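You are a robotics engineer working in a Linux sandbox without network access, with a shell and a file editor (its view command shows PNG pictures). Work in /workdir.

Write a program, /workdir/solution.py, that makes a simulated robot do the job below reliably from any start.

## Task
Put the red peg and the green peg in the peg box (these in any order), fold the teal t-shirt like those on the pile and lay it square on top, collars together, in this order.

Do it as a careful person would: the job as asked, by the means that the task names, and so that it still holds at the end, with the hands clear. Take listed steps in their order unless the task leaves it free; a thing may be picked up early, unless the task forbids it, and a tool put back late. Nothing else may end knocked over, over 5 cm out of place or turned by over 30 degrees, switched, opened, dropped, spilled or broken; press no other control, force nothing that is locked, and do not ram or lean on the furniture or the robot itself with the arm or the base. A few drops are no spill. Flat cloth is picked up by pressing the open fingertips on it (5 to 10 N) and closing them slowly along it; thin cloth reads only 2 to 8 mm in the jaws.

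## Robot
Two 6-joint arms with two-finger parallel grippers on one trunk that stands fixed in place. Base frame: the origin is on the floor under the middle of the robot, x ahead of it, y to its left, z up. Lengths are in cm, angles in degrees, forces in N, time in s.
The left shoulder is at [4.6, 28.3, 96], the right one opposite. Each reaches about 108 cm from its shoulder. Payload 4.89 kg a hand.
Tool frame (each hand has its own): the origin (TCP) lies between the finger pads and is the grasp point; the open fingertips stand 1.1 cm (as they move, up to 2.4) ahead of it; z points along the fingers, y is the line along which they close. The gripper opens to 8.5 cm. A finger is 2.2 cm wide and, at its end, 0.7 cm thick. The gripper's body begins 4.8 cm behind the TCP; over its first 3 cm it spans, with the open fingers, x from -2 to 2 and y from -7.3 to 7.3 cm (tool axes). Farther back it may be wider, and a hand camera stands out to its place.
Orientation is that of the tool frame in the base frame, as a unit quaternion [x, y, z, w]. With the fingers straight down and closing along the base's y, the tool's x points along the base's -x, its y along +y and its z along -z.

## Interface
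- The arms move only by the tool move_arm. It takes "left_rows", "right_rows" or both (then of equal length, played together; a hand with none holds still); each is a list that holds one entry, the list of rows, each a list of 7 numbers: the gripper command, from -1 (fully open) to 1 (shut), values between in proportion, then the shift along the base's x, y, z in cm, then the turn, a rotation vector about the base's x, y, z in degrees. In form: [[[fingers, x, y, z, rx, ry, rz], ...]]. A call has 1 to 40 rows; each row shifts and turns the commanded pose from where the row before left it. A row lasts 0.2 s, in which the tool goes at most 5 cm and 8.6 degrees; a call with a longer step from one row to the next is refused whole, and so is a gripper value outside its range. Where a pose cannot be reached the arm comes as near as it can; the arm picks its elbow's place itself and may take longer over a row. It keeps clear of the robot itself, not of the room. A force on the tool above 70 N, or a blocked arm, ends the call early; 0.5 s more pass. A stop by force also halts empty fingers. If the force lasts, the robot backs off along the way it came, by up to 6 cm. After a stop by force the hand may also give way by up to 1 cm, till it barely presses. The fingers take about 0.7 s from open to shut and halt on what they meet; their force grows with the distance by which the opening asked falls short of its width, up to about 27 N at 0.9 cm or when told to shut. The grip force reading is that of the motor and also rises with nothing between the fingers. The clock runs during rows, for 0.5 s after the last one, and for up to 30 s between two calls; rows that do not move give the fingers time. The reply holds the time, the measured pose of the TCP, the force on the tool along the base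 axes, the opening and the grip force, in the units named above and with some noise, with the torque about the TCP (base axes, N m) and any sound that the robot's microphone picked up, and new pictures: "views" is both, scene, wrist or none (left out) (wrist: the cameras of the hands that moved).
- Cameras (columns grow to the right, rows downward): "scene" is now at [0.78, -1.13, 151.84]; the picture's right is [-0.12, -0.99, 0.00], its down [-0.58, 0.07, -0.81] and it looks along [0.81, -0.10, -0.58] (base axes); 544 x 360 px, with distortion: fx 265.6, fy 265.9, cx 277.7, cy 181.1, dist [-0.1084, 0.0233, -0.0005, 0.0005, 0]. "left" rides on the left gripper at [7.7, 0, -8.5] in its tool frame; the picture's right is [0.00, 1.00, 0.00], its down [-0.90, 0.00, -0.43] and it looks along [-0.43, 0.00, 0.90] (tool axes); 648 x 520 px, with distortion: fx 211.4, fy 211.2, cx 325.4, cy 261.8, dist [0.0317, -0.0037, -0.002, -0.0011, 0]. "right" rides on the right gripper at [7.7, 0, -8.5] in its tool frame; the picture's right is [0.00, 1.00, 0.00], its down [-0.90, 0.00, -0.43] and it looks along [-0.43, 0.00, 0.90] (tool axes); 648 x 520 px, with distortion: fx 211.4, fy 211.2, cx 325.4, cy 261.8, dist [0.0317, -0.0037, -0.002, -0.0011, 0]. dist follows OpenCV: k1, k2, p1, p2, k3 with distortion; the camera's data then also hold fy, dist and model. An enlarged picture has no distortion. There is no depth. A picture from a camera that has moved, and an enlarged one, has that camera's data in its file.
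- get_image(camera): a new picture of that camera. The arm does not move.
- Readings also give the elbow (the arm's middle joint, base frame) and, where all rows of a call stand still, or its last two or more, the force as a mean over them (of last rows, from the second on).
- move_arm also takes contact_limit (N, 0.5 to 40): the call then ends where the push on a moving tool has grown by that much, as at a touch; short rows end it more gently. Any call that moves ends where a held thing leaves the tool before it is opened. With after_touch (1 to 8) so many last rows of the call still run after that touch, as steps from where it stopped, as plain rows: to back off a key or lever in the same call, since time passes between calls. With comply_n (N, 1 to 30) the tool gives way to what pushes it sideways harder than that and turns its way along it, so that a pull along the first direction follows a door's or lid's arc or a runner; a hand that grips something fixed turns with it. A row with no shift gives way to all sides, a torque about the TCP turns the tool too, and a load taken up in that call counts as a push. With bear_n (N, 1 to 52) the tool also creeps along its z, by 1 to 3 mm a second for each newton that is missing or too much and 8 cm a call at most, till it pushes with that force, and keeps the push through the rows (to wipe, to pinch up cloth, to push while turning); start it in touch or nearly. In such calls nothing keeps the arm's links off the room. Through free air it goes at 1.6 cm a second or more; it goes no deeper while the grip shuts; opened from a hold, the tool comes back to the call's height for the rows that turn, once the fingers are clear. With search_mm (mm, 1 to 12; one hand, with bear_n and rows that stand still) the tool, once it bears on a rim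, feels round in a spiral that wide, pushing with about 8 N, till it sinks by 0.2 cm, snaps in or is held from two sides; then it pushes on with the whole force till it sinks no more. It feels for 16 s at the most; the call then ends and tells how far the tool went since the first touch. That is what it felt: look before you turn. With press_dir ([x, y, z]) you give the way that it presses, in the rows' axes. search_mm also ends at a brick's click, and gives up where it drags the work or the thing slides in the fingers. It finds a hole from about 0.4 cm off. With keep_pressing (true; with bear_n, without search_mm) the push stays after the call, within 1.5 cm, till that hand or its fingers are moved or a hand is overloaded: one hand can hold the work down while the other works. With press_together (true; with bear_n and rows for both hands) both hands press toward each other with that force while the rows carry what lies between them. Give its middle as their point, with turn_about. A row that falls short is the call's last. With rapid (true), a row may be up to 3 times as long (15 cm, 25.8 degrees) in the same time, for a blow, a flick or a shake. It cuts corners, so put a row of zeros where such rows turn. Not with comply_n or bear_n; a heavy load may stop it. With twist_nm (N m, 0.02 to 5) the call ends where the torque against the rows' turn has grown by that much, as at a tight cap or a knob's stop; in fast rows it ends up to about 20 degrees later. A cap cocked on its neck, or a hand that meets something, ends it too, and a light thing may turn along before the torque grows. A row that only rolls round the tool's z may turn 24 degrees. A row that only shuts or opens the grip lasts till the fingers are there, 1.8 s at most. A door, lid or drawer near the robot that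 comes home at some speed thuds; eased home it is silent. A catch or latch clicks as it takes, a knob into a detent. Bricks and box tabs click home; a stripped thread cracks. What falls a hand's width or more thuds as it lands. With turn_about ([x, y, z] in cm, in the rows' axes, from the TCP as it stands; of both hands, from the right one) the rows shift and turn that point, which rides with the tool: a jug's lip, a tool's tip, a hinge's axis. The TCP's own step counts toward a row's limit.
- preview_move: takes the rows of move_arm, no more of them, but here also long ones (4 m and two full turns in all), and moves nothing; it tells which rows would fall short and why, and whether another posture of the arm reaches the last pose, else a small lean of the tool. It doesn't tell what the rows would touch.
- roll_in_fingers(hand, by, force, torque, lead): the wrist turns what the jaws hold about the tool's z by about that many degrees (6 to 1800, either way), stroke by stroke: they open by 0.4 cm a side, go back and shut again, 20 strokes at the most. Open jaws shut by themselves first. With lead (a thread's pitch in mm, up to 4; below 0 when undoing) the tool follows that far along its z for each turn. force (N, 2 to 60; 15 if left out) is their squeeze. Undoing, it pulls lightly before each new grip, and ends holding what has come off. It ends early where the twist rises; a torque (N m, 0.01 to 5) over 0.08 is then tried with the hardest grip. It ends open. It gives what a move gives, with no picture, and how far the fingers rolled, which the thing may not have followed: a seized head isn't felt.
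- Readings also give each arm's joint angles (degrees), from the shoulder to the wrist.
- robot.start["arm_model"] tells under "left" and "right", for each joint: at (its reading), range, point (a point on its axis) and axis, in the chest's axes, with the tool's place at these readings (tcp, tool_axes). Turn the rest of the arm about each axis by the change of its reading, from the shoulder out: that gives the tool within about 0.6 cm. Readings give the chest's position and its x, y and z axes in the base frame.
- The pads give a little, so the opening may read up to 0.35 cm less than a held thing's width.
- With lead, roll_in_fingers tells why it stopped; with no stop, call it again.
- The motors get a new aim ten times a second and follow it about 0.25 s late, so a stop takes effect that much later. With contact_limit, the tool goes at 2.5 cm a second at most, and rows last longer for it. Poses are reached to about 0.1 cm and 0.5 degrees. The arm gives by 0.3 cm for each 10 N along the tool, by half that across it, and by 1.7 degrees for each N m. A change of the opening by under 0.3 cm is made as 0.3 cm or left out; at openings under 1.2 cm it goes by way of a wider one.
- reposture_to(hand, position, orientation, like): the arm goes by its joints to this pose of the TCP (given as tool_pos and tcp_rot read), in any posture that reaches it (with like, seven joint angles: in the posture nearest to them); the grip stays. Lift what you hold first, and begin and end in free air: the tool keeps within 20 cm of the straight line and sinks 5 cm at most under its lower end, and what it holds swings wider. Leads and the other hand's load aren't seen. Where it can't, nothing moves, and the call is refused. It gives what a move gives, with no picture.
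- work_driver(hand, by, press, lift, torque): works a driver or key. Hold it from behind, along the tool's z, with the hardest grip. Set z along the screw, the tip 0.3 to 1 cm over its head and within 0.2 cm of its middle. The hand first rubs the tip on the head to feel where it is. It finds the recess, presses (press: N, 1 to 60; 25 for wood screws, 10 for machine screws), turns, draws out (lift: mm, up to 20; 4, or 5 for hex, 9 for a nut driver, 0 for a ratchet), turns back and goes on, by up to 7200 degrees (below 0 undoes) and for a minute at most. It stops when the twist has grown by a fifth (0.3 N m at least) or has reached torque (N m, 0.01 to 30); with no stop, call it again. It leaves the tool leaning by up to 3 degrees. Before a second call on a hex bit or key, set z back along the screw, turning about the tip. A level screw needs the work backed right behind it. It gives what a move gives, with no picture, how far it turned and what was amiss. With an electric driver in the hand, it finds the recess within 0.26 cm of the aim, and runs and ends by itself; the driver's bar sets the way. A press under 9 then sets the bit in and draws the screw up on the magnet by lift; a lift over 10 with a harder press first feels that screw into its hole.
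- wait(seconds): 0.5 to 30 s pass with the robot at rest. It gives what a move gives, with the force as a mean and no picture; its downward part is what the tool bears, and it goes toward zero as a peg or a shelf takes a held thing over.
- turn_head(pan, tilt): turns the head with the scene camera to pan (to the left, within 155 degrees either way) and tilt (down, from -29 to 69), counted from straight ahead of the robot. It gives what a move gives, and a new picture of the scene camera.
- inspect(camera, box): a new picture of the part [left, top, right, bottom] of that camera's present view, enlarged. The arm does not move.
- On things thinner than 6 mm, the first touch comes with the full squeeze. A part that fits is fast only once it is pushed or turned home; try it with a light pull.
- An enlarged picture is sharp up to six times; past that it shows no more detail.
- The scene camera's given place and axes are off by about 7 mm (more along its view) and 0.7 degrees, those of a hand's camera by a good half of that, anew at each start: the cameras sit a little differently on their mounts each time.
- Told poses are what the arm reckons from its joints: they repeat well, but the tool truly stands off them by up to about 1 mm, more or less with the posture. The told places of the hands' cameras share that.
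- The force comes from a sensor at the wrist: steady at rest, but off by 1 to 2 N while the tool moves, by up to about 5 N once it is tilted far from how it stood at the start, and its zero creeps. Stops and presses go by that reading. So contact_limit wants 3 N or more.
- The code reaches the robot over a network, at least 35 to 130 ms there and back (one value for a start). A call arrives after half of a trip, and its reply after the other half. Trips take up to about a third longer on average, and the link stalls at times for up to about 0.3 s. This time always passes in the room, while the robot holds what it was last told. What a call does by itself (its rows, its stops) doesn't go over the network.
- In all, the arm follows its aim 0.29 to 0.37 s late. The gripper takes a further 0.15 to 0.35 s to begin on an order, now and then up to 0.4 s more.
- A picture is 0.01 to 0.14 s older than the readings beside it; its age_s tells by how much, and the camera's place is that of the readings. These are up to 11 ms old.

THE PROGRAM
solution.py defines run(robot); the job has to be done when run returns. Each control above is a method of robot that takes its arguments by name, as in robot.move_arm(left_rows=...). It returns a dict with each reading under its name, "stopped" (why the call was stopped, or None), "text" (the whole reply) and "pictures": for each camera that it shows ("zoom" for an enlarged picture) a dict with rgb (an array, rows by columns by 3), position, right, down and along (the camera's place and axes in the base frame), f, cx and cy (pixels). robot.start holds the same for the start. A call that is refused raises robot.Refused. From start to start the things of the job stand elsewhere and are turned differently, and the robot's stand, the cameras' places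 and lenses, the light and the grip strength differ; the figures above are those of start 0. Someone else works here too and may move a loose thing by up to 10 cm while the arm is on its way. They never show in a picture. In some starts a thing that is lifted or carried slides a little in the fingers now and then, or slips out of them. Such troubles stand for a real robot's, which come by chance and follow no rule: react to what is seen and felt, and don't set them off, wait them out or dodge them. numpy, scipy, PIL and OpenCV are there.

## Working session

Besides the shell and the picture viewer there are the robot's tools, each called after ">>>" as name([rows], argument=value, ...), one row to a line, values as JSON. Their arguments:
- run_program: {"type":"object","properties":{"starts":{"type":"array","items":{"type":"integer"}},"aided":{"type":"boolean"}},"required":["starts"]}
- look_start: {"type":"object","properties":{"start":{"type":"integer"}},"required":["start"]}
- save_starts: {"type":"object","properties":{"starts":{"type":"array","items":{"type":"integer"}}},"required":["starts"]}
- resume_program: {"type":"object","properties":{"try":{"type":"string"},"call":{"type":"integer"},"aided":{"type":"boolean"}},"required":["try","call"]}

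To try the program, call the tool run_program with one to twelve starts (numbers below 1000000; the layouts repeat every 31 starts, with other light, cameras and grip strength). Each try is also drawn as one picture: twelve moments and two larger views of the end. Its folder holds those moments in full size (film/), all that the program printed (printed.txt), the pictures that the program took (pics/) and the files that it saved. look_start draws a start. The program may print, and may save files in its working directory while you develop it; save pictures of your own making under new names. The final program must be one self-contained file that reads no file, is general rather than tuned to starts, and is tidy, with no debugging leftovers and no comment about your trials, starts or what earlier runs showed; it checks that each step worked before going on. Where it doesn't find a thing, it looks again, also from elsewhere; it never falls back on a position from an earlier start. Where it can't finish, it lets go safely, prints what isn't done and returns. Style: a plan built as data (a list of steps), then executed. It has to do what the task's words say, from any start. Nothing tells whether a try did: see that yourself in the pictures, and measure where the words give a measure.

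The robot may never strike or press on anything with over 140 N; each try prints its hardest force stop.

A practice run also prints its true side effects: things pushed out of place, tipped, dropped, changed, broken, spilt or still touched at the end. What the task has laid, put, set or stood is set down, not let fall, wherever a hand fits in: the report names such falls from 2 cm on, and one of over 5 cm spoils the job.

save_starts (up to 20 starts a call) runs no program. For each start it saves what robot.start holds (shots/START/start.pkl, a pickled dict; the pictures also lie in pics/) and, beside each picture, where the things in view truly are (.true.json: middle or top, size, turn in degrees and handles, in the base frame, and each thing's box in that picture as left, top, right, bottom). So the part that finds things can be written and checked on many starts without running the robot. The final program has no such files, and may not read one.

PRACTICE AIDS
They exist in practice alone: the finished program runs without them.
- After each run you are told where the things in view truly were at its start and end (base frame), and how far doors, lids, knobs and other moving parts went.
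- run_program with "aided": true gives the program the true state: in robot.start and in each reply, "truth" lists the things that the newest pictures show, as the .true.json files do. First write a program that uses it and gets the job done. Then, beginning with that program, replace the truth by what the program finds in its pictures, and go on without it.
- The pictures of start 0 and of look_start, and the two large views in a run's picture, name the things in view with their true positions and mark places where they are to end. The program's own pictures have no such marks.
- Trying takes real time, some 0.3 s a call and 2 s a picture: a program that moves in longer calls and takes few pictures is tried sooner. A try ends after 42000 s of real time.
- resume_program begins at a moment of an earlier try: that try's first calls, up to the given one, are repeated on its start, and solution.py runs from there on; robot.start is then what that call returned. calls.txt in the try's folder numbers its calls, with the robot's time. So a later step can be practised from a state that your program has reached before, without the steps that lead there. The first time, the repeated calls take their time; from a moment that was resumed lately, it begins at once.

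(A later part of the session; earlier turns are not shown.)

View /workdir/tmp/a.png

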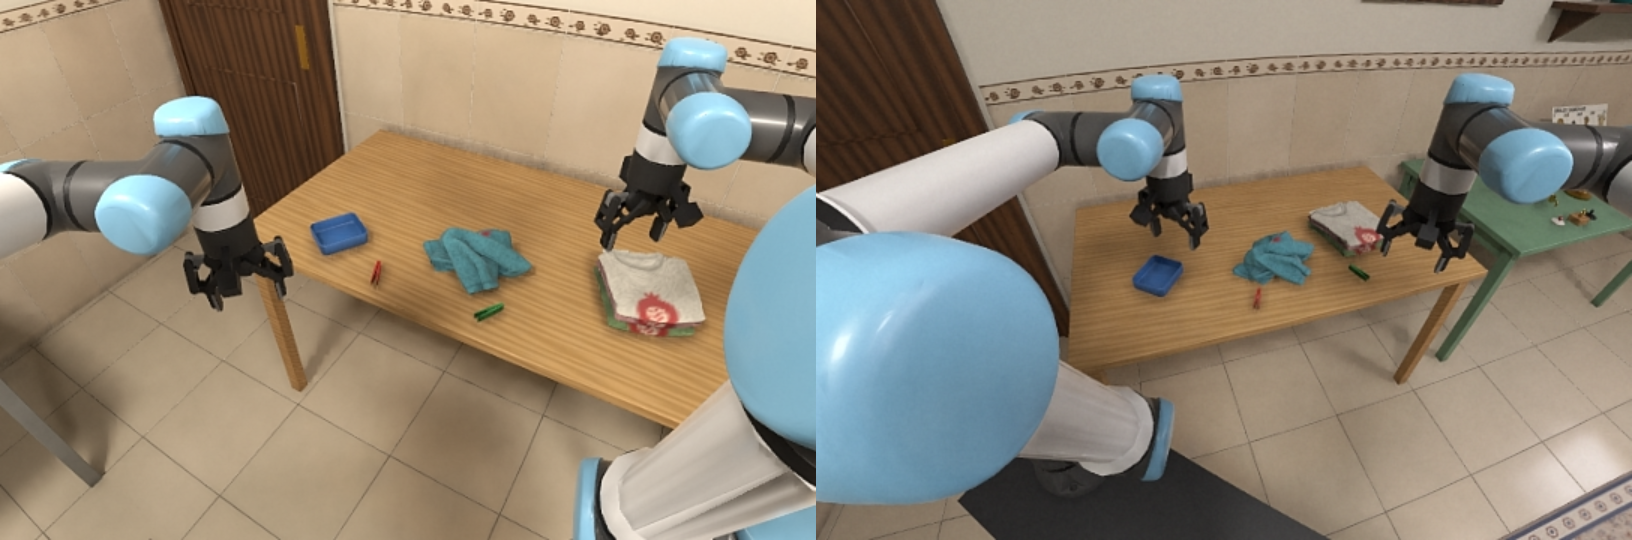

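>>> run_program(starts=[6,14,18,20,24,11], aided=true)

```text
start 6: the program ran to its end; ended at 379 s after 242 calls; force stops 0; side effects: none; picture: runs/018_start6/film.png
truly, at the start (base frame, cm): red peg middle [69.0, 10.6, 74.8], turned 34.0 degrees; eid pegs top [87.2, 15.0, 74.4], turned -94.0 degrees; green peg middle [80.2, -23.8, 74.8], turned 11.0 degrees; teal t-shirt middle [86.5, -8.8, 76.6], its own corners (two of the hem, then the upper outer ends) [[81.0, -11.1, 74.6], [83.5, -6.5, 74.2], [87.4, -12.2, 74.1], [86.3, 5.8, 74.7]], the middle of its top edge [90.4, -5.0, 74.2], 20% lying open; peg box middle [87.2, 15.0, 75.7], turned -94.0 degrees
truly, at the end (base frame, cm): red peg middle [87.3, 17.0, 75.2], turned -5.0 degrees; eid pegs top [87.4, 14.9, 74.4], turned -94.0 degrees; green peg middle [87.0, 13.0, 75.2], turned 175.0 degrees; teal t-shirt middle [93.1, -44.9, 81.5], its own corners (two of the hem, then the upper outer ends) [[100.4, -38.2, 80.5], [106.5, -45.9, 81.9], [91.2, -45.7, 80.7], [85.1, -37.5, 80.6]], the middle of its top edge [102.7, -38.5, 80.9], 26% lying open
lay the shirt on the pile: the hands missed a layer
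Done.

start 14: the program ran to its end; ended at 390 s after 225 calls; force stops 0; side effects: none; picture: runs/018_start14/film.png
truly, at the start (base frame, cm): red peg middle [76.9, 13.9, 74.8], turned 28.0 degrees; eid pegs top [92.4, 14.5, 74.4], turned -97.0 degrees; green peg middle [84.5, -38.8, 74.8], turned -38.0 degrees; teal t-shirt middle [91.5, -13.8, 76.6], its own corners (two of the hem, then the upper outer ends) [[86.0, -16.1, 74.6], [88.5, -11.5, 74.2], [92.4, -17.2, 74.1], [91.3, 0.8, 74.7]], the middle of its top edge [95.4, -10.0, 74.2], 20% lying open; folded t-shirt middle [90.1, -55.0, 79.2], turned -100.0 degrees; folded t-shirt middle [91.0, -56.0, 77.1], turned -99.0 degrees; folded t-shirt middle [90.5, -55.5, 75.0], turned -102.0 degrees; peg box middle [92.4, 14.5, 75.7], turned -97.0 degrees
truly, at the end (base frame, cm): red peg middle [92.1, 17.0, 75.2], turned -7.0 degrees; eid pegs top [92.3, 14.6, 74.4], turned -97.0 degrees; green peg middle [91.6, 13.1, 75.2], turned 171.0 degrees; teal t-shirt middle [89.7, -54.2, 81.5], its own corners (two of the hem, then the upper outer ends) [[100.9, -54.9, 80.5], [99.4, -59.5, 81.8], [85.1, -58.1, 81.7], [92.7, -55.0, 80.8]], the middle of its top edge [101.3, -56.0, 80.2], 25% lying open
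Done.

start 18: the program ran to its end; ended at 366 s after 210 calls; force stops 0; side effects: none; picture: runs/018_start18/film.png
truly, at the start (base frame, cm): red peg middle [84.0, 21.2, 74.8], turned -1.0 degrees; eid pegs top [89.5, 33.0, 74.4], turned -85.0 degrees; green peg middle [76.0, -18.6, 74.8], turned -24.0 degrees; teal t-shirt middle [86.5, 1.2, 76.6], its own corners (two of the hem, then the upper outer ends) [[81.0, -1.1, 74.6], [83.5, 3.5, 74.2], [87.4, -2.2, 74.1], [86.4, 15.8, 74.7]], the middle of its top edge [90.4, 5.0, 74.2], 20% lying open; folded t-shirt middle [91.1, -38.1, 79.2], turned -97.0 degrees; folded t-shirt middle [92.0, -38.8, 77.1], turned -95.0 degrees; folded t-shirt middle [91.5, -38.4, 75.0], turned -98.0 degrees; peg box middle [89.5, 33.0, 75.7], turned -85.0 degrees
truly, at the end (base frame, cm): red peg middle [89.1, 35.0, 75.2], turned 4.0 degrees; eid pegs top [89.5, 33.0, 74.4], turned -85.0 degrees; green peg middle [89.2, 31.1, 75.2], turned 5.0 degrees; teal t-shirt middle [89.2, -37.9, 81.6], its own corners (two of the hem, then the upper outer ends) [[97.7, -39.1, 81.7], [97.5, -42.7, 81.3], [89.1, -42.5, 81.0], [86.7, -27.7, 80.9]], the middle of its top edge [100.5, -38.4, 80.4], 27% lying open
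Done.

start 20: the program ran to its end; ended at 37 s after 19 calls; force stops 0; side effects: none; picture: runs/018_start20/film.png
truly, at the start (base frame, cm): red peg middle [65.1, 28.9, 74.8], turned 29.0 degrees; eid pegs top [70.1, 41.6, 74.4], turned -69.0 degrees; green peg middle [66.2, -10.0, 74.8], turned -36.0 degrees; teal t-shirt middle [81.5, 6.2, 76.6], its own corners (two of the hem, then the upper outer ends) [[76.0, 3.9, 74.6], [78.5, 8.5, 74.2], [82.4, 2.8, 74.1], [81.4, 20.8, 74.7]], the middle of its top edge [85.4, 10.0, 74.2], 20% lying open; peg box middle [70.1, 41.6, 75.7], turned -69.0 degrees
truly, at the end (base frame, cm): red peg middle [65.1, 28.9, 74.8], turned 29.0 degrees; eid pegs top [70.1, 41.6, 74.4], turned -69.0 degrees; green peg middle [66.2, -10.0, 74.8], turned -36.0 degrees; teal t-shirt middle [81.5, 6.2, 76.6], its own corners (two of the hem, then the upper outer ends) [[76.0, 3.9, 74.6], [78.5, 8.5, 74.2], [82.4, 2.8, 74.1], [81.4, 20.8, 74.7]], the middle of its top edge [85.4, 10.0, 74.2], 20% lying open; peg box middle [70.1, 41.6, 75.7], turned -69.0 degrees
look over the table: felt nothing under the fingers
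look over the table: felt nothing under the fingers
Not done: look over the table; put the red peg in the box; put the green peg in the box; make room for folding; spread the shirt; turn it face down; turn the corners of its hem in; slide it fully onto the table; turn its sleeves in; fold it in half; bring the pile within reach; lay the shirt on the pile; set it square

start 24: the program ran to its end; ended at 381 s after 215 calls; force stops 1, the hardest at 70 N; side effects: none; picture: runs/018_start24/film.png
truly, at the start (base frame, cm): red peg middle [69.7, 38.1, 74.8], turned -5.0 degrees; eid pegs top [80.8, 63.1, 74.4], turned -81.0 degrees; green peg middle [79.6, 10.1, 74.8], turned -26.0 degrees; teal t-shirt middle [81.5, 26.2, 76.6], its own corners (two of the hem, then the upper outer ends) [[76.0, 23.9, 74.6], [78.6, 28.5, 74.2], [82.4, 22.8, 74.1], [81.4, 40.8, 74.7]], the middle of its top edge [85.5, 30.0, 74.2], 20% lying open; folded t-shirt middle [86.5, -11.5, 79.2], turned -94.0 degrees; folded t-shirt middle [87.4, -12.0, 77.1], turned -93.0 degrees; folded t-shirt middle [86.9, -11.6, 75.0], turned -95.0 degrees
truly, at the end (base frame, cm): red peg middle [80.2, 64.7, 75.2], turned 9.0 degrees; eid pegs top [80.8, 63.1, 74.4], turned -81.0 degrees; green peg middle [80.9, 60.8, 75.2], turned 9.0 degrees; teal t-shirt middle [83.9, -11.1, 81.5], its own corners (two of the hem, then the upper outer ends) [[96.5, -7.8, 81.9], [96.3, -14.2, 81.1], [82.0, -12.1, 80.7], [80.0, -3.6, 81.1]], the middle of its top edge [94.7, -11.3, 81.0], 27% lying open
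turn it face down: a hand caught too little cloth
turn it face down: a hand caught too little cloth
fold it in half: a hand caught too little cloth
Done.

start 11: the program ran to its end; ended at 386 s after 222 calls; force stops 1, the hardest at 70 N; side effects: none; picture: runs/018_start11/film.png
truly, at the start (base frame, cm): red peg middle [76.5, -8.1, 74.8], turned -7.0 degrees; eid pegs top [89.5, -0.8, 74.4], turned -83.0 degrees; green peg middle [73.0, -45.0, 74.8], turned -34.0 degrees; teal t-shirt middle [86.5, -28.8, 76.6], its own corners (two of the hem, then the upper outer ends) [[81.0, -31.1, 74.6], [83.5, -26.4, 74.2], [87.4, -32.2, 74.1], [86.3, -14.2, 74.7]], the middle of its top edge [90.4, -25.0, 74.2], 20% lying open
truly, at the end (base frame, cm): red peg middle [89.1, 0.9, 75.2], turned 7.0 degrees; eid pegs top [89.6, -0.9, 74.4], turned -84.0 degrees; green peg middle [89.3, -3.1, 75.2], turned 7.0 degrees; teal t-shirt middle [92.0, -55.4, 81.5], its own corners (two of the hem, then the upper outer ends) [[103.7, -52.1, 82.0], [104.5, -58.9, 80.8], [91.8, -61.9, 81.1], [84.2, -46.2, 82.1]], the middle of its top edge [102.9, -53.2, 82.2], 27% lying open
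Done.
```

```bash
cd /workdir/dev; cat ../runs/018_start20/log.txt | cut -c1-200; for s in 6 14 18 24 11; do echo == $s; grep -h "^start\|turn_over.pinch n\|stack.pinch n\|fold_half.pinch n\|  packet\|layer_left [TF]\|PRINT\|TRIAL\|  drag\|stopped.*70\|exceed\|above" ../runs/018_start$s/log.txt | cut -c1-200; done
```

```text
start 20 Release(opening=6.5, ahead=6.5, up=3.3)
STEP look over the table call 0
1 PIC 001_survey left t0.0
   mount [-0.2,0.7,0.4]
2 PIC 002_survey right t0.0
   mount [-0.1,0.1,0.2]
4 PIC 004_glance scene t3.7
5 PIC 005_glance scene t5.0
7 PIC 007_survey left t0.0
9 feel_table.touch n36 t17.1 r62 l[52.2,18.5,67.3] F[-1.0,-1.0,1.0] o3.16  
PRINT look over the table: felt nothing under the fingers
STEP look over the table call 9
10 PIC 010_survey left t0.0
11 PIC 011_survey right t0.0
13 PIC 013_glance scene t21.0
14 PIC 014_glance scene t22.3
16 PIC 016_survey left t0.0
18 feel_table.touch n37 t34.4 r129 l[52.2,18.7,67.1] F[-0.0,0.0,1.0] o3.16  
PRINT look over the table: felt nothing under the fingers
STEP push the pile back call 18
STEP put the box back call 18
STEP take the hands clear call 18
PRINT Not done: look over the table; put the red peg in the box; put the green peg in the box; make room for folding; spread the shirt; turn it face down; turn the corners of its hem in; slide it full
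== 6
start 6 Release(opening=5.5, ahead=5.0, up=4.0)
101 turn_over.pinch n8 t155.4 r2501 l[72.3,5.8,77.7] F[1.0,0.0,0.0] o0.37 r[79.0,-24.2,77.9] F[-1.0,0.0,-1.0] o0.37  
149 fold_half.pinch n8 t255.9 r5313 l[68.7,8.4,78.2] F[0.0,0.0,-0.0] o0.33 r[68.6,-8.1,78.3] F[-0.0,0.0,0.0] o0.37  
   packet (R([77.2,-0.4],-2,23.1x21.9),0.57)
   drag (R([93.9,-46.6],27,23.0x21.4),F([71.2,-26.0],0),6.20)
   packet (R([77.3,-0.3],-2,23.1x21.8),0.62)
172 stack.pinch n10 t290.8 r6198 l[83.8,6.8,78.7] F[0.0,0.0,0.0] o0.37 r[83.4,-8.3,78.6] F[-0.0,1.0,0.0] o0.70  
   layer_left True
PRINT lay the shirt on the pile: the hands missed a layer
   packet (R([76.8,-0.3],-3,22.2x22.4),0.48)
192 stack.pinch n11 t309.3 r6824 l[82.5,6.7,78.6] F[0.0,0.0,-0.0] o0.81 r[81.6,-8.3,78.6] F[-1.0,1.0,0.0] o0.78  
   layer_left False
   packet (R([71.9,-27.2],2,22.3x22.1),0.28)
   TRIAL 3 0 0
   drag (R([71.9,-27.2],2,22.3x22.1),F([74.9,-27.1],2),9.05)
   packet (R([73.5,-27.1],3,22.2x22.1),0.42)
   drag (R([73.5,-27.1],3,22.2x22.1),R([72.0,-27.3],3,22.2x22.1),9.05)
   packet (R([73.0,-27.2],3,22.2x22.2),0.43)
PRINT Done.
== 14
start 14 Release(opening=6.5, ahead=6.5, up=3.3)
101 turn_over.pinch n8 t161.0 r2416 l[75.5,13.8,77.8] F[0.0,0.0,-1.0] o0.31 r[79.6,-16.8,77.8] F[-0.0,0.0,0.0] o0.29  
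146 fold_half.pinch n8 t265.9 r5350 l[74.4,13.8,78.3] F[1.0,1.0,-1.0] o0.23 r[73.7,-1.7,78.2] F[-0.0,0.0,-0.0] o0.23  
   packet (R([85.0,4.6],-0,22.3x19.9),1.23)
   drag (R([89.8,-54.9],-12,23.3x21.4),F([75.2,-19.9],1),6.20)
   packet (R([84.9,4.7],-1,22.1x19.9),1.28)
169 stack.pinch n10 t305.8 r6297 l[90.9,11.7,78.6] F[1.0,0.0,-1.0] o0.68 r[90.7,-3.4,78.7] F[-1.0,-0.0,-1.0] o0.52  
   layer_left False
   packet (R([77.2,-21.6],-5,22.8x20.7),0.89)
   drag (R([77.2,-21.6],-5,22.8x20.7),R([76.1,-21.5],-2,22.8x20.7),9.11)
   packet (R([76.9,-21.5],-4,22.6x20.6),1.04)
   TRIAL 3 0 0
   drag (R([76.9,-21.5],-4,22.6x20.6),F([79.9,-21.8],-4),9.11)
   packet (R([78.8,-21.6],-4,22.5x20.6),0.83)
   drag (R([78.8,-21.6],-4,22.5x20.6),R([76.1,-21.5],-2,22.5x20.6),9.11)
   packet (R([77.2,-21.4],-3,22.7x20.5),0.99)
PRINT Done.
== 18
start 18 Release(opening=5.5, ahead=5.0, up=4.0)
81 turn_over.pinch n8 t138.2 r2803 l[69.7,9.9,77.8] F[0.0,1.0,-0.0] o0.35 r[74.5,-20.5,77.9] F[0.0,0.0,-0.0] o0.33  
128 fold_half.pinch n8 t248.4 r5886 l[69.7,9.3,78.2] F[-0.0,1.0,-1.0] o0.28 r[69.3,-7.6,78.2] F[0.0,1.0,0.0] o0.47  
   packet (R([77.8,0.1],-1,22.7x21.1),0.71)
   drag (R([90.5,-38.4],-8,23.3x21.3),F([72.2,-25.1],0),6.20)
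   packet (R([77.9,0.0],-1,22.7x21.1),0.65)
151 stack.pinch n10 t286.0 r6703 l[84.0,7.3,78.7] F[0.0,1.0,-0.0] o0.35 r[83.7,-7.7,78.6] F[-0.0,1.0,0.0] o0.80  
   layer_left False
   packet (R([72.7,-26.1],8,22.9x20.9),0.68)
   drag (R([72.7,-26.1],8,22.9x20.9),R([73.2,-25.6],3,22.9x20.9),9.08)
   packet (R([72.7,-26.1],8,23.0x20.9),0.75)
   drag (R([72.7,-26.1],8,23.0x20.9),R([73.2,-25.6],3,23.0x20.9),9.08)
   packet (R([72.8,-26.1],8,22.9x20.9),0.74)
   TRIAL 0 2.2 8
   drag (R([72.8,-26.1],8,22.9x20.9),F([72.5,-23.9],16),9.08)
   packet (R([72.7,-26.0],8,22.9x21.1),0.63)
   drag (R([72.7,-26.0],8,22.9x21.1),R([73.2,-25.6],3,22.9x21.1),9.08)
   packet (R([72.7,-25.9],8,22.9x21.2),0.54)
   drag (R([72.7,-25.9],8,22.9x21.2),R([73.2,-25.6],3,22.9x21.2),9.08)
   packet (R([72.7,-25.9],8,22.8x21.1),0.64)
PRINT Done.
== 24
start 24 Release(opening=5.5, ahead=5.0, up=4.0)
   drag (R([86.4,-11.5],-6,23.2x21.4),F([86.5,-24.7],-6),6.20)
87 turn_over.pinch n8 t150.0 r3056 l[63.6,22.2,77.9] F[0.0,-0.0,-0.0] o0.56 r[66.8,-8.5,77.9] F[0.0,0.0,-0.0] o0.24  
88 turn_over.pinch n4 t151.4 r3092 l[63.6,22.1,76.6] F[0.0,-0.0,0.0] o5.52 r[66.8,-8.5,76.7] F[-0.0,0.0,1.0] o5.48  
PRINT turn it face down: a hand caught too little cloth
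95 turn_over.pinch n8 t163.7 r3418 l[62.5,22.0,77.9] F[0.0,0.0,-0.0] o0.32 r[66.0,-8.6,77.8] F[0.0,1.0,-0.0] o0.24  
96 turn_over.pinch n4 t165.7 r3518 l[62.5,21.9,76.6] F[-0.0,-0.0,0.0] o5.88 r[66.0,-8.6,76.7] F[-0.0,0.0,1.0] o5.88  
PRINT turn it face down: a hand caught too little cloth
102 turn_over.pinch n9 t183.8 r3978 l[61.3,21.6,78.0] F[1.0,0.0,-1.0] o0.36 r[65.0,-9.0,78.0] F[-0.0,1.0,0.0] o0.28  
150 fold_half.pinch n8 t287.5 r6615 l[62.8,20.6,78.2] F[0.0,-0.0,-0.0] o0.00 r[62.6,5.1,78.3] F[-0.0,-0.0,0.0] o0.00  
151 fold_half.pinch n4 t288.9 r6651 l[62.7,20.5,77.1] F[0.0,-1.0,1.0] o5.48 r[62.6,5.3,77.0] F[-1.0,0.0,1.0] o5.55  
PRINT fold it in half: a hand caught too little cloth
157 fold_half.pinch n8 t302.1 r6933 l[62.5,21.1,78.3] F[1.0,-0.0,0.0] o0.16 r[62.3,5.4,78.3] F[-0.0,-0.0,0.0] o0.20  
   packet (R([72.4,11.7],2,23.2x20.3),0.55)
   drag (R([86.6,-25.0],-4,23.2x21.4),F([67.7,-13.2],0),6.17)
171 slide_pile.drag n17 t322.5 r7302 r[80.9,-21.4,81.4] F[-2.0,0.0,3.0] o8.04 stopped in row 8 (right hand): the force on the tool passed its limit at 70 N (the readings are from 
   drag (R([81.0,-21.3],-1,23.2x21.4),F([67.7,-13.2],0),6.12)
   packet (R([72.4,11.6],2,23.2x20.3),0.56)
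184 stack.pinch n10 t344.4 r7714 l[78.8,19.1,78.7] F[1.0,-0.0,-1.0] o0.56 r[79.3,4.8,78.6] F[-1.0,0.0,1.0] o0.60  
   layer_left False
   packet (R([68.1,-12.5],-2,22.9x20.3),0.79)
   TRIAL -2.5 -1 -6
   drag (R([68.1,-12.5],-2,22.9x20.3),F([65.5,-13.4],-8),9.08)
   packet (R([67.4,-12.6],-3,22.9x20.3),0.75)
PRINT Done.
== 11
start 11 Release(opening=6.5, ahead=6.5, up=3.3)
89 turn_over.pinch n8 t145.1 r2597 l[69.8,5.5,77.9] F[-0.0,0.0,0.0] o0.36 r[73.3,-25.1,77.8] F[0.0,0.0,-0.0] o0.31  
137 fold_half.pinch n8 t257.8 r5752 l[69.0,4.5,78.2] F[1.0,0.0,1.0] o0.17 r[68.6,-12.5,78.2] F[0.0,0.0,0.0] o0.31  
   packet (R([78.7,-5.1],1,23.1x21.4),0.47)
   drag (R([94.4,-56.0],1,23.1x21.4),F([69.2,-30.4],-0),6.20)
153 slide_pile.drag n26 t282.8 r6322 r[72.3,-33.8,81.3] F[-1.0,-0.0,2.0] o8.04 stopped in row 24 (right hand): the force on the tool passed its limit at 70 N (the readings are fro 
   drag (R([73.1,-34.6],-0,23.1x21.4),F([69.2,-30.4],-0),6.09)
   packet (R([78.6,-5.1],2,23.2x21.4),0.44)
166 stack.pinch n10 t302.5 r6618 l[84.8,2.6,78.6] F[1.0,0.0,1.0] o0.53 r[85.3,-12.6,78.5] F[1.0,0.0,0.0] o0.87  
   layer_left False
   packet (R([69.6,-30.5],4,22.9x21.9),0.57)
   TRIAL -2.5 -1 -6
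   drag (R([69.6,-30.5],4,22.9x21.9),F([67.1,-31.7],-2),9.04)
   packet (R([68.1,-31.1],-1,22.8x21.5),0.64)
   drag (R([68.1,-31.1],-1,22.8x21.5),R([70.0,-30.6],3,22.8x21.5),9.04)
   packet (R([68.4,-31.1],0,22.6x21.5),0.58)
   drag (R([68.4,-31.1],0,22.6x21.5),R([70.0,-30.6],3,22.6x21.5),9.04)
   packet (R([69.1,-30.9],2,22.6x21.6),0.49)
PRINT Done.
```

```bash
cd /workdir/dev; ls; wc -l p1_base.py p2_vision.py p3_job.py hooks.py v1.py; ls ../runs | tail -20
```

```text
base0.py
build.sh
cal.py
cal2.py
cam.py
chain.py
col.py
core.py
e1.py
e2.py
e3.py
e4.py
e5.py
e6.py
fs.txt
hooks.py
k.py
keys.py
lay.py
lg.py
lib.py
mock.py
mock0.py
mockall.sh
o1.txt
o2.txt
old
old15
old16
old17
opt.py
p1_base.py
p2_vision.py
p3_job.py
sh2.py
sheet.py
t_pk.py
t_reach.py
t_vis.py
tab.py
tv.py
tv2.py
v1.py
v2.py
x.py
  325 p1_base.py
  242 p2_vision.py
  899 p3_job.py
  114 hooks.py
   22 v1.py
 1602 total
015_start4
015_start5
016_start0
016_start13
016_start16
016_start2
016_start5
016_start9
017_start10
017_start12
017_start17
017_start40
017_start7
017_start8
018_start11
018_start14
018_start18
018_start20
018_start24
018_start6
```

```bash
cd /workdir/dev; cat p1_base.py
```

```text
"""Put two pegs in their box, fold a t-shirt and lay it on the pile of folded ones.

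The shirt is stretched between its sleeves and drawn up over the table's edge, which smooths it; taken
by its hem it is drawn up once more, face down, and folded.  Laying it on the pile takes both hands,
so the pile is slid to where both reach and is pushed back to its place afterwards.
Lengths are in cm, angles in degrees.
"""
from collections import Counter, namedtuple
from contextlib import suppress

import cv2
import numpy as np
from scipy import ndimage, optimize
from scipy.spatial.transform import Rotation

HANDS = ('left', 'right')
SIDE = {'left': 1, 'right': -1}
OTHER = {'left': 'right', 'right': 'left'}
UP = np.array([0.0, 0.0, 1.0])
OPEN = 8.5
PAD_OUTLINE = [(1.4, -2.5), (1.4, 0.4), (0.95, 1.0), (-0.8, 1.0), (-1.0, 0.7), (-1.0, -2.5)]     # tool x, z

USUAL_TABLE_HEIGHT = 75.0
WOOD = (0.26, -0.42)        # log(red / green) and log(blue / green) of a wooden top
PEG_THICKNESS = 1.6
BOX_HEIGHT = 3.5
PILE_HEIGHT = 6.2

# The shirt's pattern: t runs from the tips of the collar to the hem, s across.
SHIRT_LENGTH = 48.7
BODY_HALF_WIDTH = 17.2
PRINT_FROM_HEM = 27.0
COLLAR_PROFILE = {0.0: 1.1, 3.0: 0.8, 5.5: 0.0, 7.0: 0.95, 10.0: 2.15, 14.4: 4.1}      # s: t

# Where it is held.
SLEEVE_SPAN = 50.0
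CORNER_HOLD = 44.2          # t
SLEEVE_HOLD = 17.0          # t
FOLD_MARGIN = 1.2           # a side is turned over this far inside the finished edge
COLLAR_LEAD = 0.7           # the collar is laid this far past the hem

# A pinch at an edge of the cloth: how much it takes in, with what opening, how far from the sides,
# and the tilt that brings the outer finger down on the table.
Pinch = namedtuple('Pinch', 'bite opening inset tilt', defaults=(0, 0))
SIDE_PINCH = Pinch(2.8, 3.7)
HEM_PINCH = Pinch(3.2, 4.0, 1.8, 4)
COLLAR_PINCH = Pinch(3.2, 4.0, 1.7)
PACKET_PINCH = Pinch(5.0, 6.5, 3.2)
# Letting go of a held end: the opening, then how far on and at what height the fingers tip it over.
Release = namedtuple('Release', 'opening ahead up')
COLLAR_RELEASE = Release(7.0, 6.5, 2.0)
PACKET_RELEASE = Release(5.5, 5.0, 4.0)
ONE_LAYER, TWO_LAYERS = 0.08, 0.25      # the least that the jaws read with so much cloth in them
CLOTH_PRESS = 6.3           # N
ARM_STIFFNESS = 25.0        # N/cm


class Trouble(Exception):
    """A step did not work."""


class Miss(Trouble):
    """A step did not work, but left everything as it was."""


# ---------------------------------------------------------------- geometry

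def vec(*values):
    return np.array(values, float)


def heading(az):
    return vec(np.cos(np.radians(az)), np.sin(np.radians(az)), 0)


def azimuth(v):
    return float(np.degrees(np.arctan2(v[1], v[0])))


def wrap(angle, period=360):
    return (angle + period / 2) % period - period / 2


def gap(p, q):
    return float(np.hypot(p[0] - q[0], p[1] - q[1]))


def level(p, z):
    return vec(p[0], p[1], z)


def turn(axis, angle):
    return Rotation.from_rotvec(axis * angle, degrees=True)


class Frame:
    """A place on the table and a direction."""

    def __init__(self, origin, az):
        self.origin, self.az = np.array(origin, float), az
        self.x, self.y = heading(az), heading(az + 90)

    def at(self, ahead=0.0, left=0.0, up=0.0):
        return self.origin + ahead * self.x + left * self.y + up * UP

    def local(self, points):
        shift = np.asarray(points)[..., :2] - self.origin[:2]
        return np.stack([shift @ self.x[:2], shift @ self.y[:2]], -1)

    def moved(self, ahead=0.0, left=0.0, angle=0.0):
        return Frame(self.at(ahead, left), self.az + angle)


class Rect(Frame):
    """A rectangle round its frame's origin."""

    def __init__(self, origin, az, length, width):
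        super().__init__(origin, az)
        self.length, self.width = length, width

    def corners(self):
        return np.array([self.at(a * self.length / 2, b * self.width / 2)
                         for a, b in ((1, 1), (-1, 1), (-1, -1), (1, -1))])

    def placed(self, origin, az):
        return Rect(origin, az, self.length, self.width)

    def facing(self, az):
        """The same rectangle, with the one of its four directions that lies nearest to az."""
        quarters = round(wrap(az - self.az) / 90)
        size = (self.width, self.length) if quarters % 2 else (self.length, self.width)
        return Rect(self.origin, wrap(self.az + 90 * quarters), *size)


# ---------------------------------------------------------------- arms

def tool(yaw, tilt=0.0, towards=None):
    """Fingers down and closing across yaw, their tips then swung by tilt towards a direction."""
    towards = yaw if towards is None else towards
    return turn(heading(towards - 90), tilt) * turn(UP, yaw) * Rotation.from_quat([0, 1, 0, 0])


def tip_lead(opening):
    """How far the fingertips stand ahead of the grasp point."""
    return 2.4 - 1.3 * (opening / OPEN) ** 2.2


def corner_drop(rot):
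    """How far a leaning fingertip's lower corner lies under its middle."""
    return 1.1 * abs(rot.as_matrix()[2, 0])


def slant(rot):
    """The angle between the fingers and the vertical."""
    return np.degrees(np.arccos(np.clip(-rot.as_matrix()[2, 2], -1, 1)))


def arm_base(hand):
    return vec(6, 42 * SIDE[hand], 96)


def outward(hand, point):
    return azimuth(point - arm_base(hand))


def nearest_hand(point):
    return min(HANDS, key=lambda hand: gap(point, arm_base(hand)))


def margins(hand, tip, rot):
    """What the arm has to spare at this fingertip pose: in its stretch and in its joints' ranges."""
    upper, fore = 42.5, 39.2
    x_axis, _, z_axis = rot.as_matrix().T
    wrist = tip - 26.6 * z_axis - arm_base(hand)
    pan = azimuth(wrist) + SIDE[hand] * np.degrees(np.arcsin(13.4 / max(np.hypot(*wrist[:2]), 13.5)))
    link = np.cross(z_axis, heading(pan + 90))
    link /= max(np.linalg.norm(link), 1e-9)
    out, up = (wrist - 10 * link) @ heading(pan), (wrist - 10 * link)[2]
    span = np.hypot(out, up)
    elbow = np.arccos(np.clip((span ** 2 - upper ** 2 - fore ** 2) / (2 * upper * fore), -1, 1))
    shoulder = np.arctan2(out, up) - np.arctan2(fore * np.sin(elbow), upper + fore * np.cos(elbow))
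    pitch = shoulder + elbow + np.arctan2(link[2], link @ heading(pan))
    roll = np.arctan2(z_axis @ np.cross(link, x_axis), -link @ x_axis)
    spare = vec(112, 150, 273, 175) - np.degrees([shoulder, elbow, pitch, abs(roll)])
    return 81.5 - span, spare.min() / 3


def slack(hand, tip, rot):
    return min(margins(hand, tip, rot))


def leaned(hand, tip, rot, tilt):
    """This orientation with the fingertips swung away from the arm's base."""
    return turn(heading(outward(hand, tip) - 90), tilt) * rot


def stretched(hand, tip, rot):
    """This orientation, leaned outward as far as the arm's length calls for."""
    for tilt in range(0, 80):
        if margins(hand, tip, leaned(hand, tip, rot, tilt))[0] > 0.6:
            return leaned(hand, tip, rot, tilt)
    return rot


def reach(lane, across, tilt=44):
    """How far along a lane both hands reach at table height, each that far to its side of the middle."""
    for ahead in np.arange(SHIRT_LENGTH, 10, -0.5):
        tips = {hand: lane.at(ahead, SIDE[hand] * across, 2) for hand in HANDS}
        if all(margins(hand, tip, leaned(hand, tip, tool(lane.az), tilt))[0] > 0.8 for hand, tip in tips.items()):
            break
    return ahead


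def least_tilt(poses, least=0, most=34):
    """The smallest tilt at which all of poses(tilt), as (hand, tip, rot), can be reached; else None."""
    for tilt in np.arange(least, most + 1, 2.0):
        if all(slack(*pose) > 0.8 for pose in poses(tilt)):
            return tilt
    return None


def natural_yaw(hand, point, axis):
    """The direction along an axis that points away from the arm."""
    away = outward(hand, point) - 10 * SIDE[hand]
    return away + wrap(axis - away, 180)


def upright(hand, points, axis, least=0, most=34):
    """An orientation that closes across the axis, with level fingertips, and reaches all points."""
    yaw = natural_yaw(hand, points[0], axis)
    tilt = least_tilt(lambda t: [(hand, p, tool(yaw, t)) for p in points], least, most)
    return None if tilt is None else tool(yaw, tilt)


def pair(frame, ahead, up, width, tilt=0.0, lean=0.0):
    """Both hands side by side, closing along the frame, tilted forward and leaning apart."""
    return {hand: (frame.at(ahead, SIDE[hand] * width / 2, up),
                   turn(frame.x, -SIDE[hand] * lean) * tool(frame.az - 90 * SIDE[hand], tilt, frame.az))
            for hand in HANDS}


def listed(key):
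    return [(hand, *key[hand][:2]) for hand in HANDS if hand in key]


def jaws(opening, hands=HANDS, rows=1):
    return dict({hand: (None, None, opening) for hand in hands}, rows=rows)


def opened(key, opening, rows=3):
    return dict({hand: (tip, rot, opening) for hand, tip, rot in listed(key)}, rows=rows)


def pause(rows=1):
    return {'rows': rows}


class Arms:
    """Moves the fingertips through keys: {hand: (tip, rot, opening), 'rows': at least, 'step': cm a row}.

    What a key leaves out stays as it is.
    """

    def __init__(self, robot):
        self.robot, self.reading = robot, robot.start
        self.opening = {hand: robot.start[hand + '_opening'] for hand in HANDS}

    def rot(self, hand):
        return Rotation.from_quat(self.reading[hand + '_tcp_rot'])

    def tip(self, hand):
        return vec(*self.reading[hand + '_tool_pos']) + tip_lead(self.opening[hand]) * self.rot(hand).apply(UP)

    def width(self, hand):
        return self.reading[hand + '_opening']

    def bearing(self, hand):
        return self.reading[hand + '_wrist_force'][2]

    def holds(self, hand, least=ONE_LAYER):
        return self.opening[hand] == 0 and self.width(hand) > least

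    def rows(self, keys):
        hands = [hand for hand in HANDS if any(hand in key for key in keys)]
        rows = {hand: [] for hand in hands}
        state = {hand: (self.tip(hand), self.rot(hand), self.opening[hand]) for hand in hands}
        for key in keys:
            count, step, legs = key.get('rows', 1), key.get('step', 4.9), {}
            for hand in hands:
                tip0, rot0, open0 = state[hand]
                asked = (*key.get(hand, ()), None, None, None)
                tip, rot, opening = (old if new is None else new for new, old in zip(asked, state[hand]))
                rot = stretched(hand, tip + (tip_lead(0) - tip_lead(opening)) * rot.apply(UP), rot)
                shift = tip - tip_lead(opening) * rot.apply(UP) - tip0 + tip_lead(open0) * rot0.apply(UP)
                twist = (rot * rot0.inv()).as_rotvec(degrees=True)
                legs[hand], state[hand] = (open0, opening, shift, twist), (tip, rot, opening)
                count = max(count, int(np.ceil(np.linalg.norm(shift) / step)),
                            int(np.ceil(np.linalg.norm(twist) / (1.7 * max(step, 5)))))
            for hand, (open0, opening, shift, twist) in legs.items():
                for width in np.linspace(open0, opening, count + 1)[1:]:
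                    grip = np.clip(1 - 2 * width / OPEN, -1, 1)
                    rows[hand].append([float(x) for x in (grip, *shift / count, *twist / count)])
        return rows, state

    def move(self, *keys, feel=None):
        """Play the keys.  With feel (N) the move may end at a touch; tells whether it did."""
        rows, goal = self.rows(keys)
        options = {'contact_limit': feel} if feel else {}
        if any(key.get('step', 0) > 5 for key in keys):
            options['rapid'] = True
        for first in range(0, len(next(iter(rows.values()))), 40):
            part = {hand + '_rows': [own[first:first + 40]] for hand, own in rows.items()}
            self.reading = self.robot.move_arm(**part, **options)
            if self.reading['stopped']:
                break
        before = dict(self.opening)
        self.opening.update({hand: goal[hand][2] for hand in goal})
        missed = any(np.linalg.norm(self.tip(hand) - goal[hand][0]) > 2.5 for hand in goal)
        if self.reading['stopped'] or missed:
            for hand in goal:
                shut = self.width(hand) < 2.2 and 0 in (before[hand], goal[hand][2])
                self.opening[hand] = 0 if shut else self.width(hand)
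            if not (feel and self.reading['stopped']):
                raise Trouble(self.reading['stopped'] or 'an arm fell short of its aim')
        return bool(self.reading['stopped'])
```

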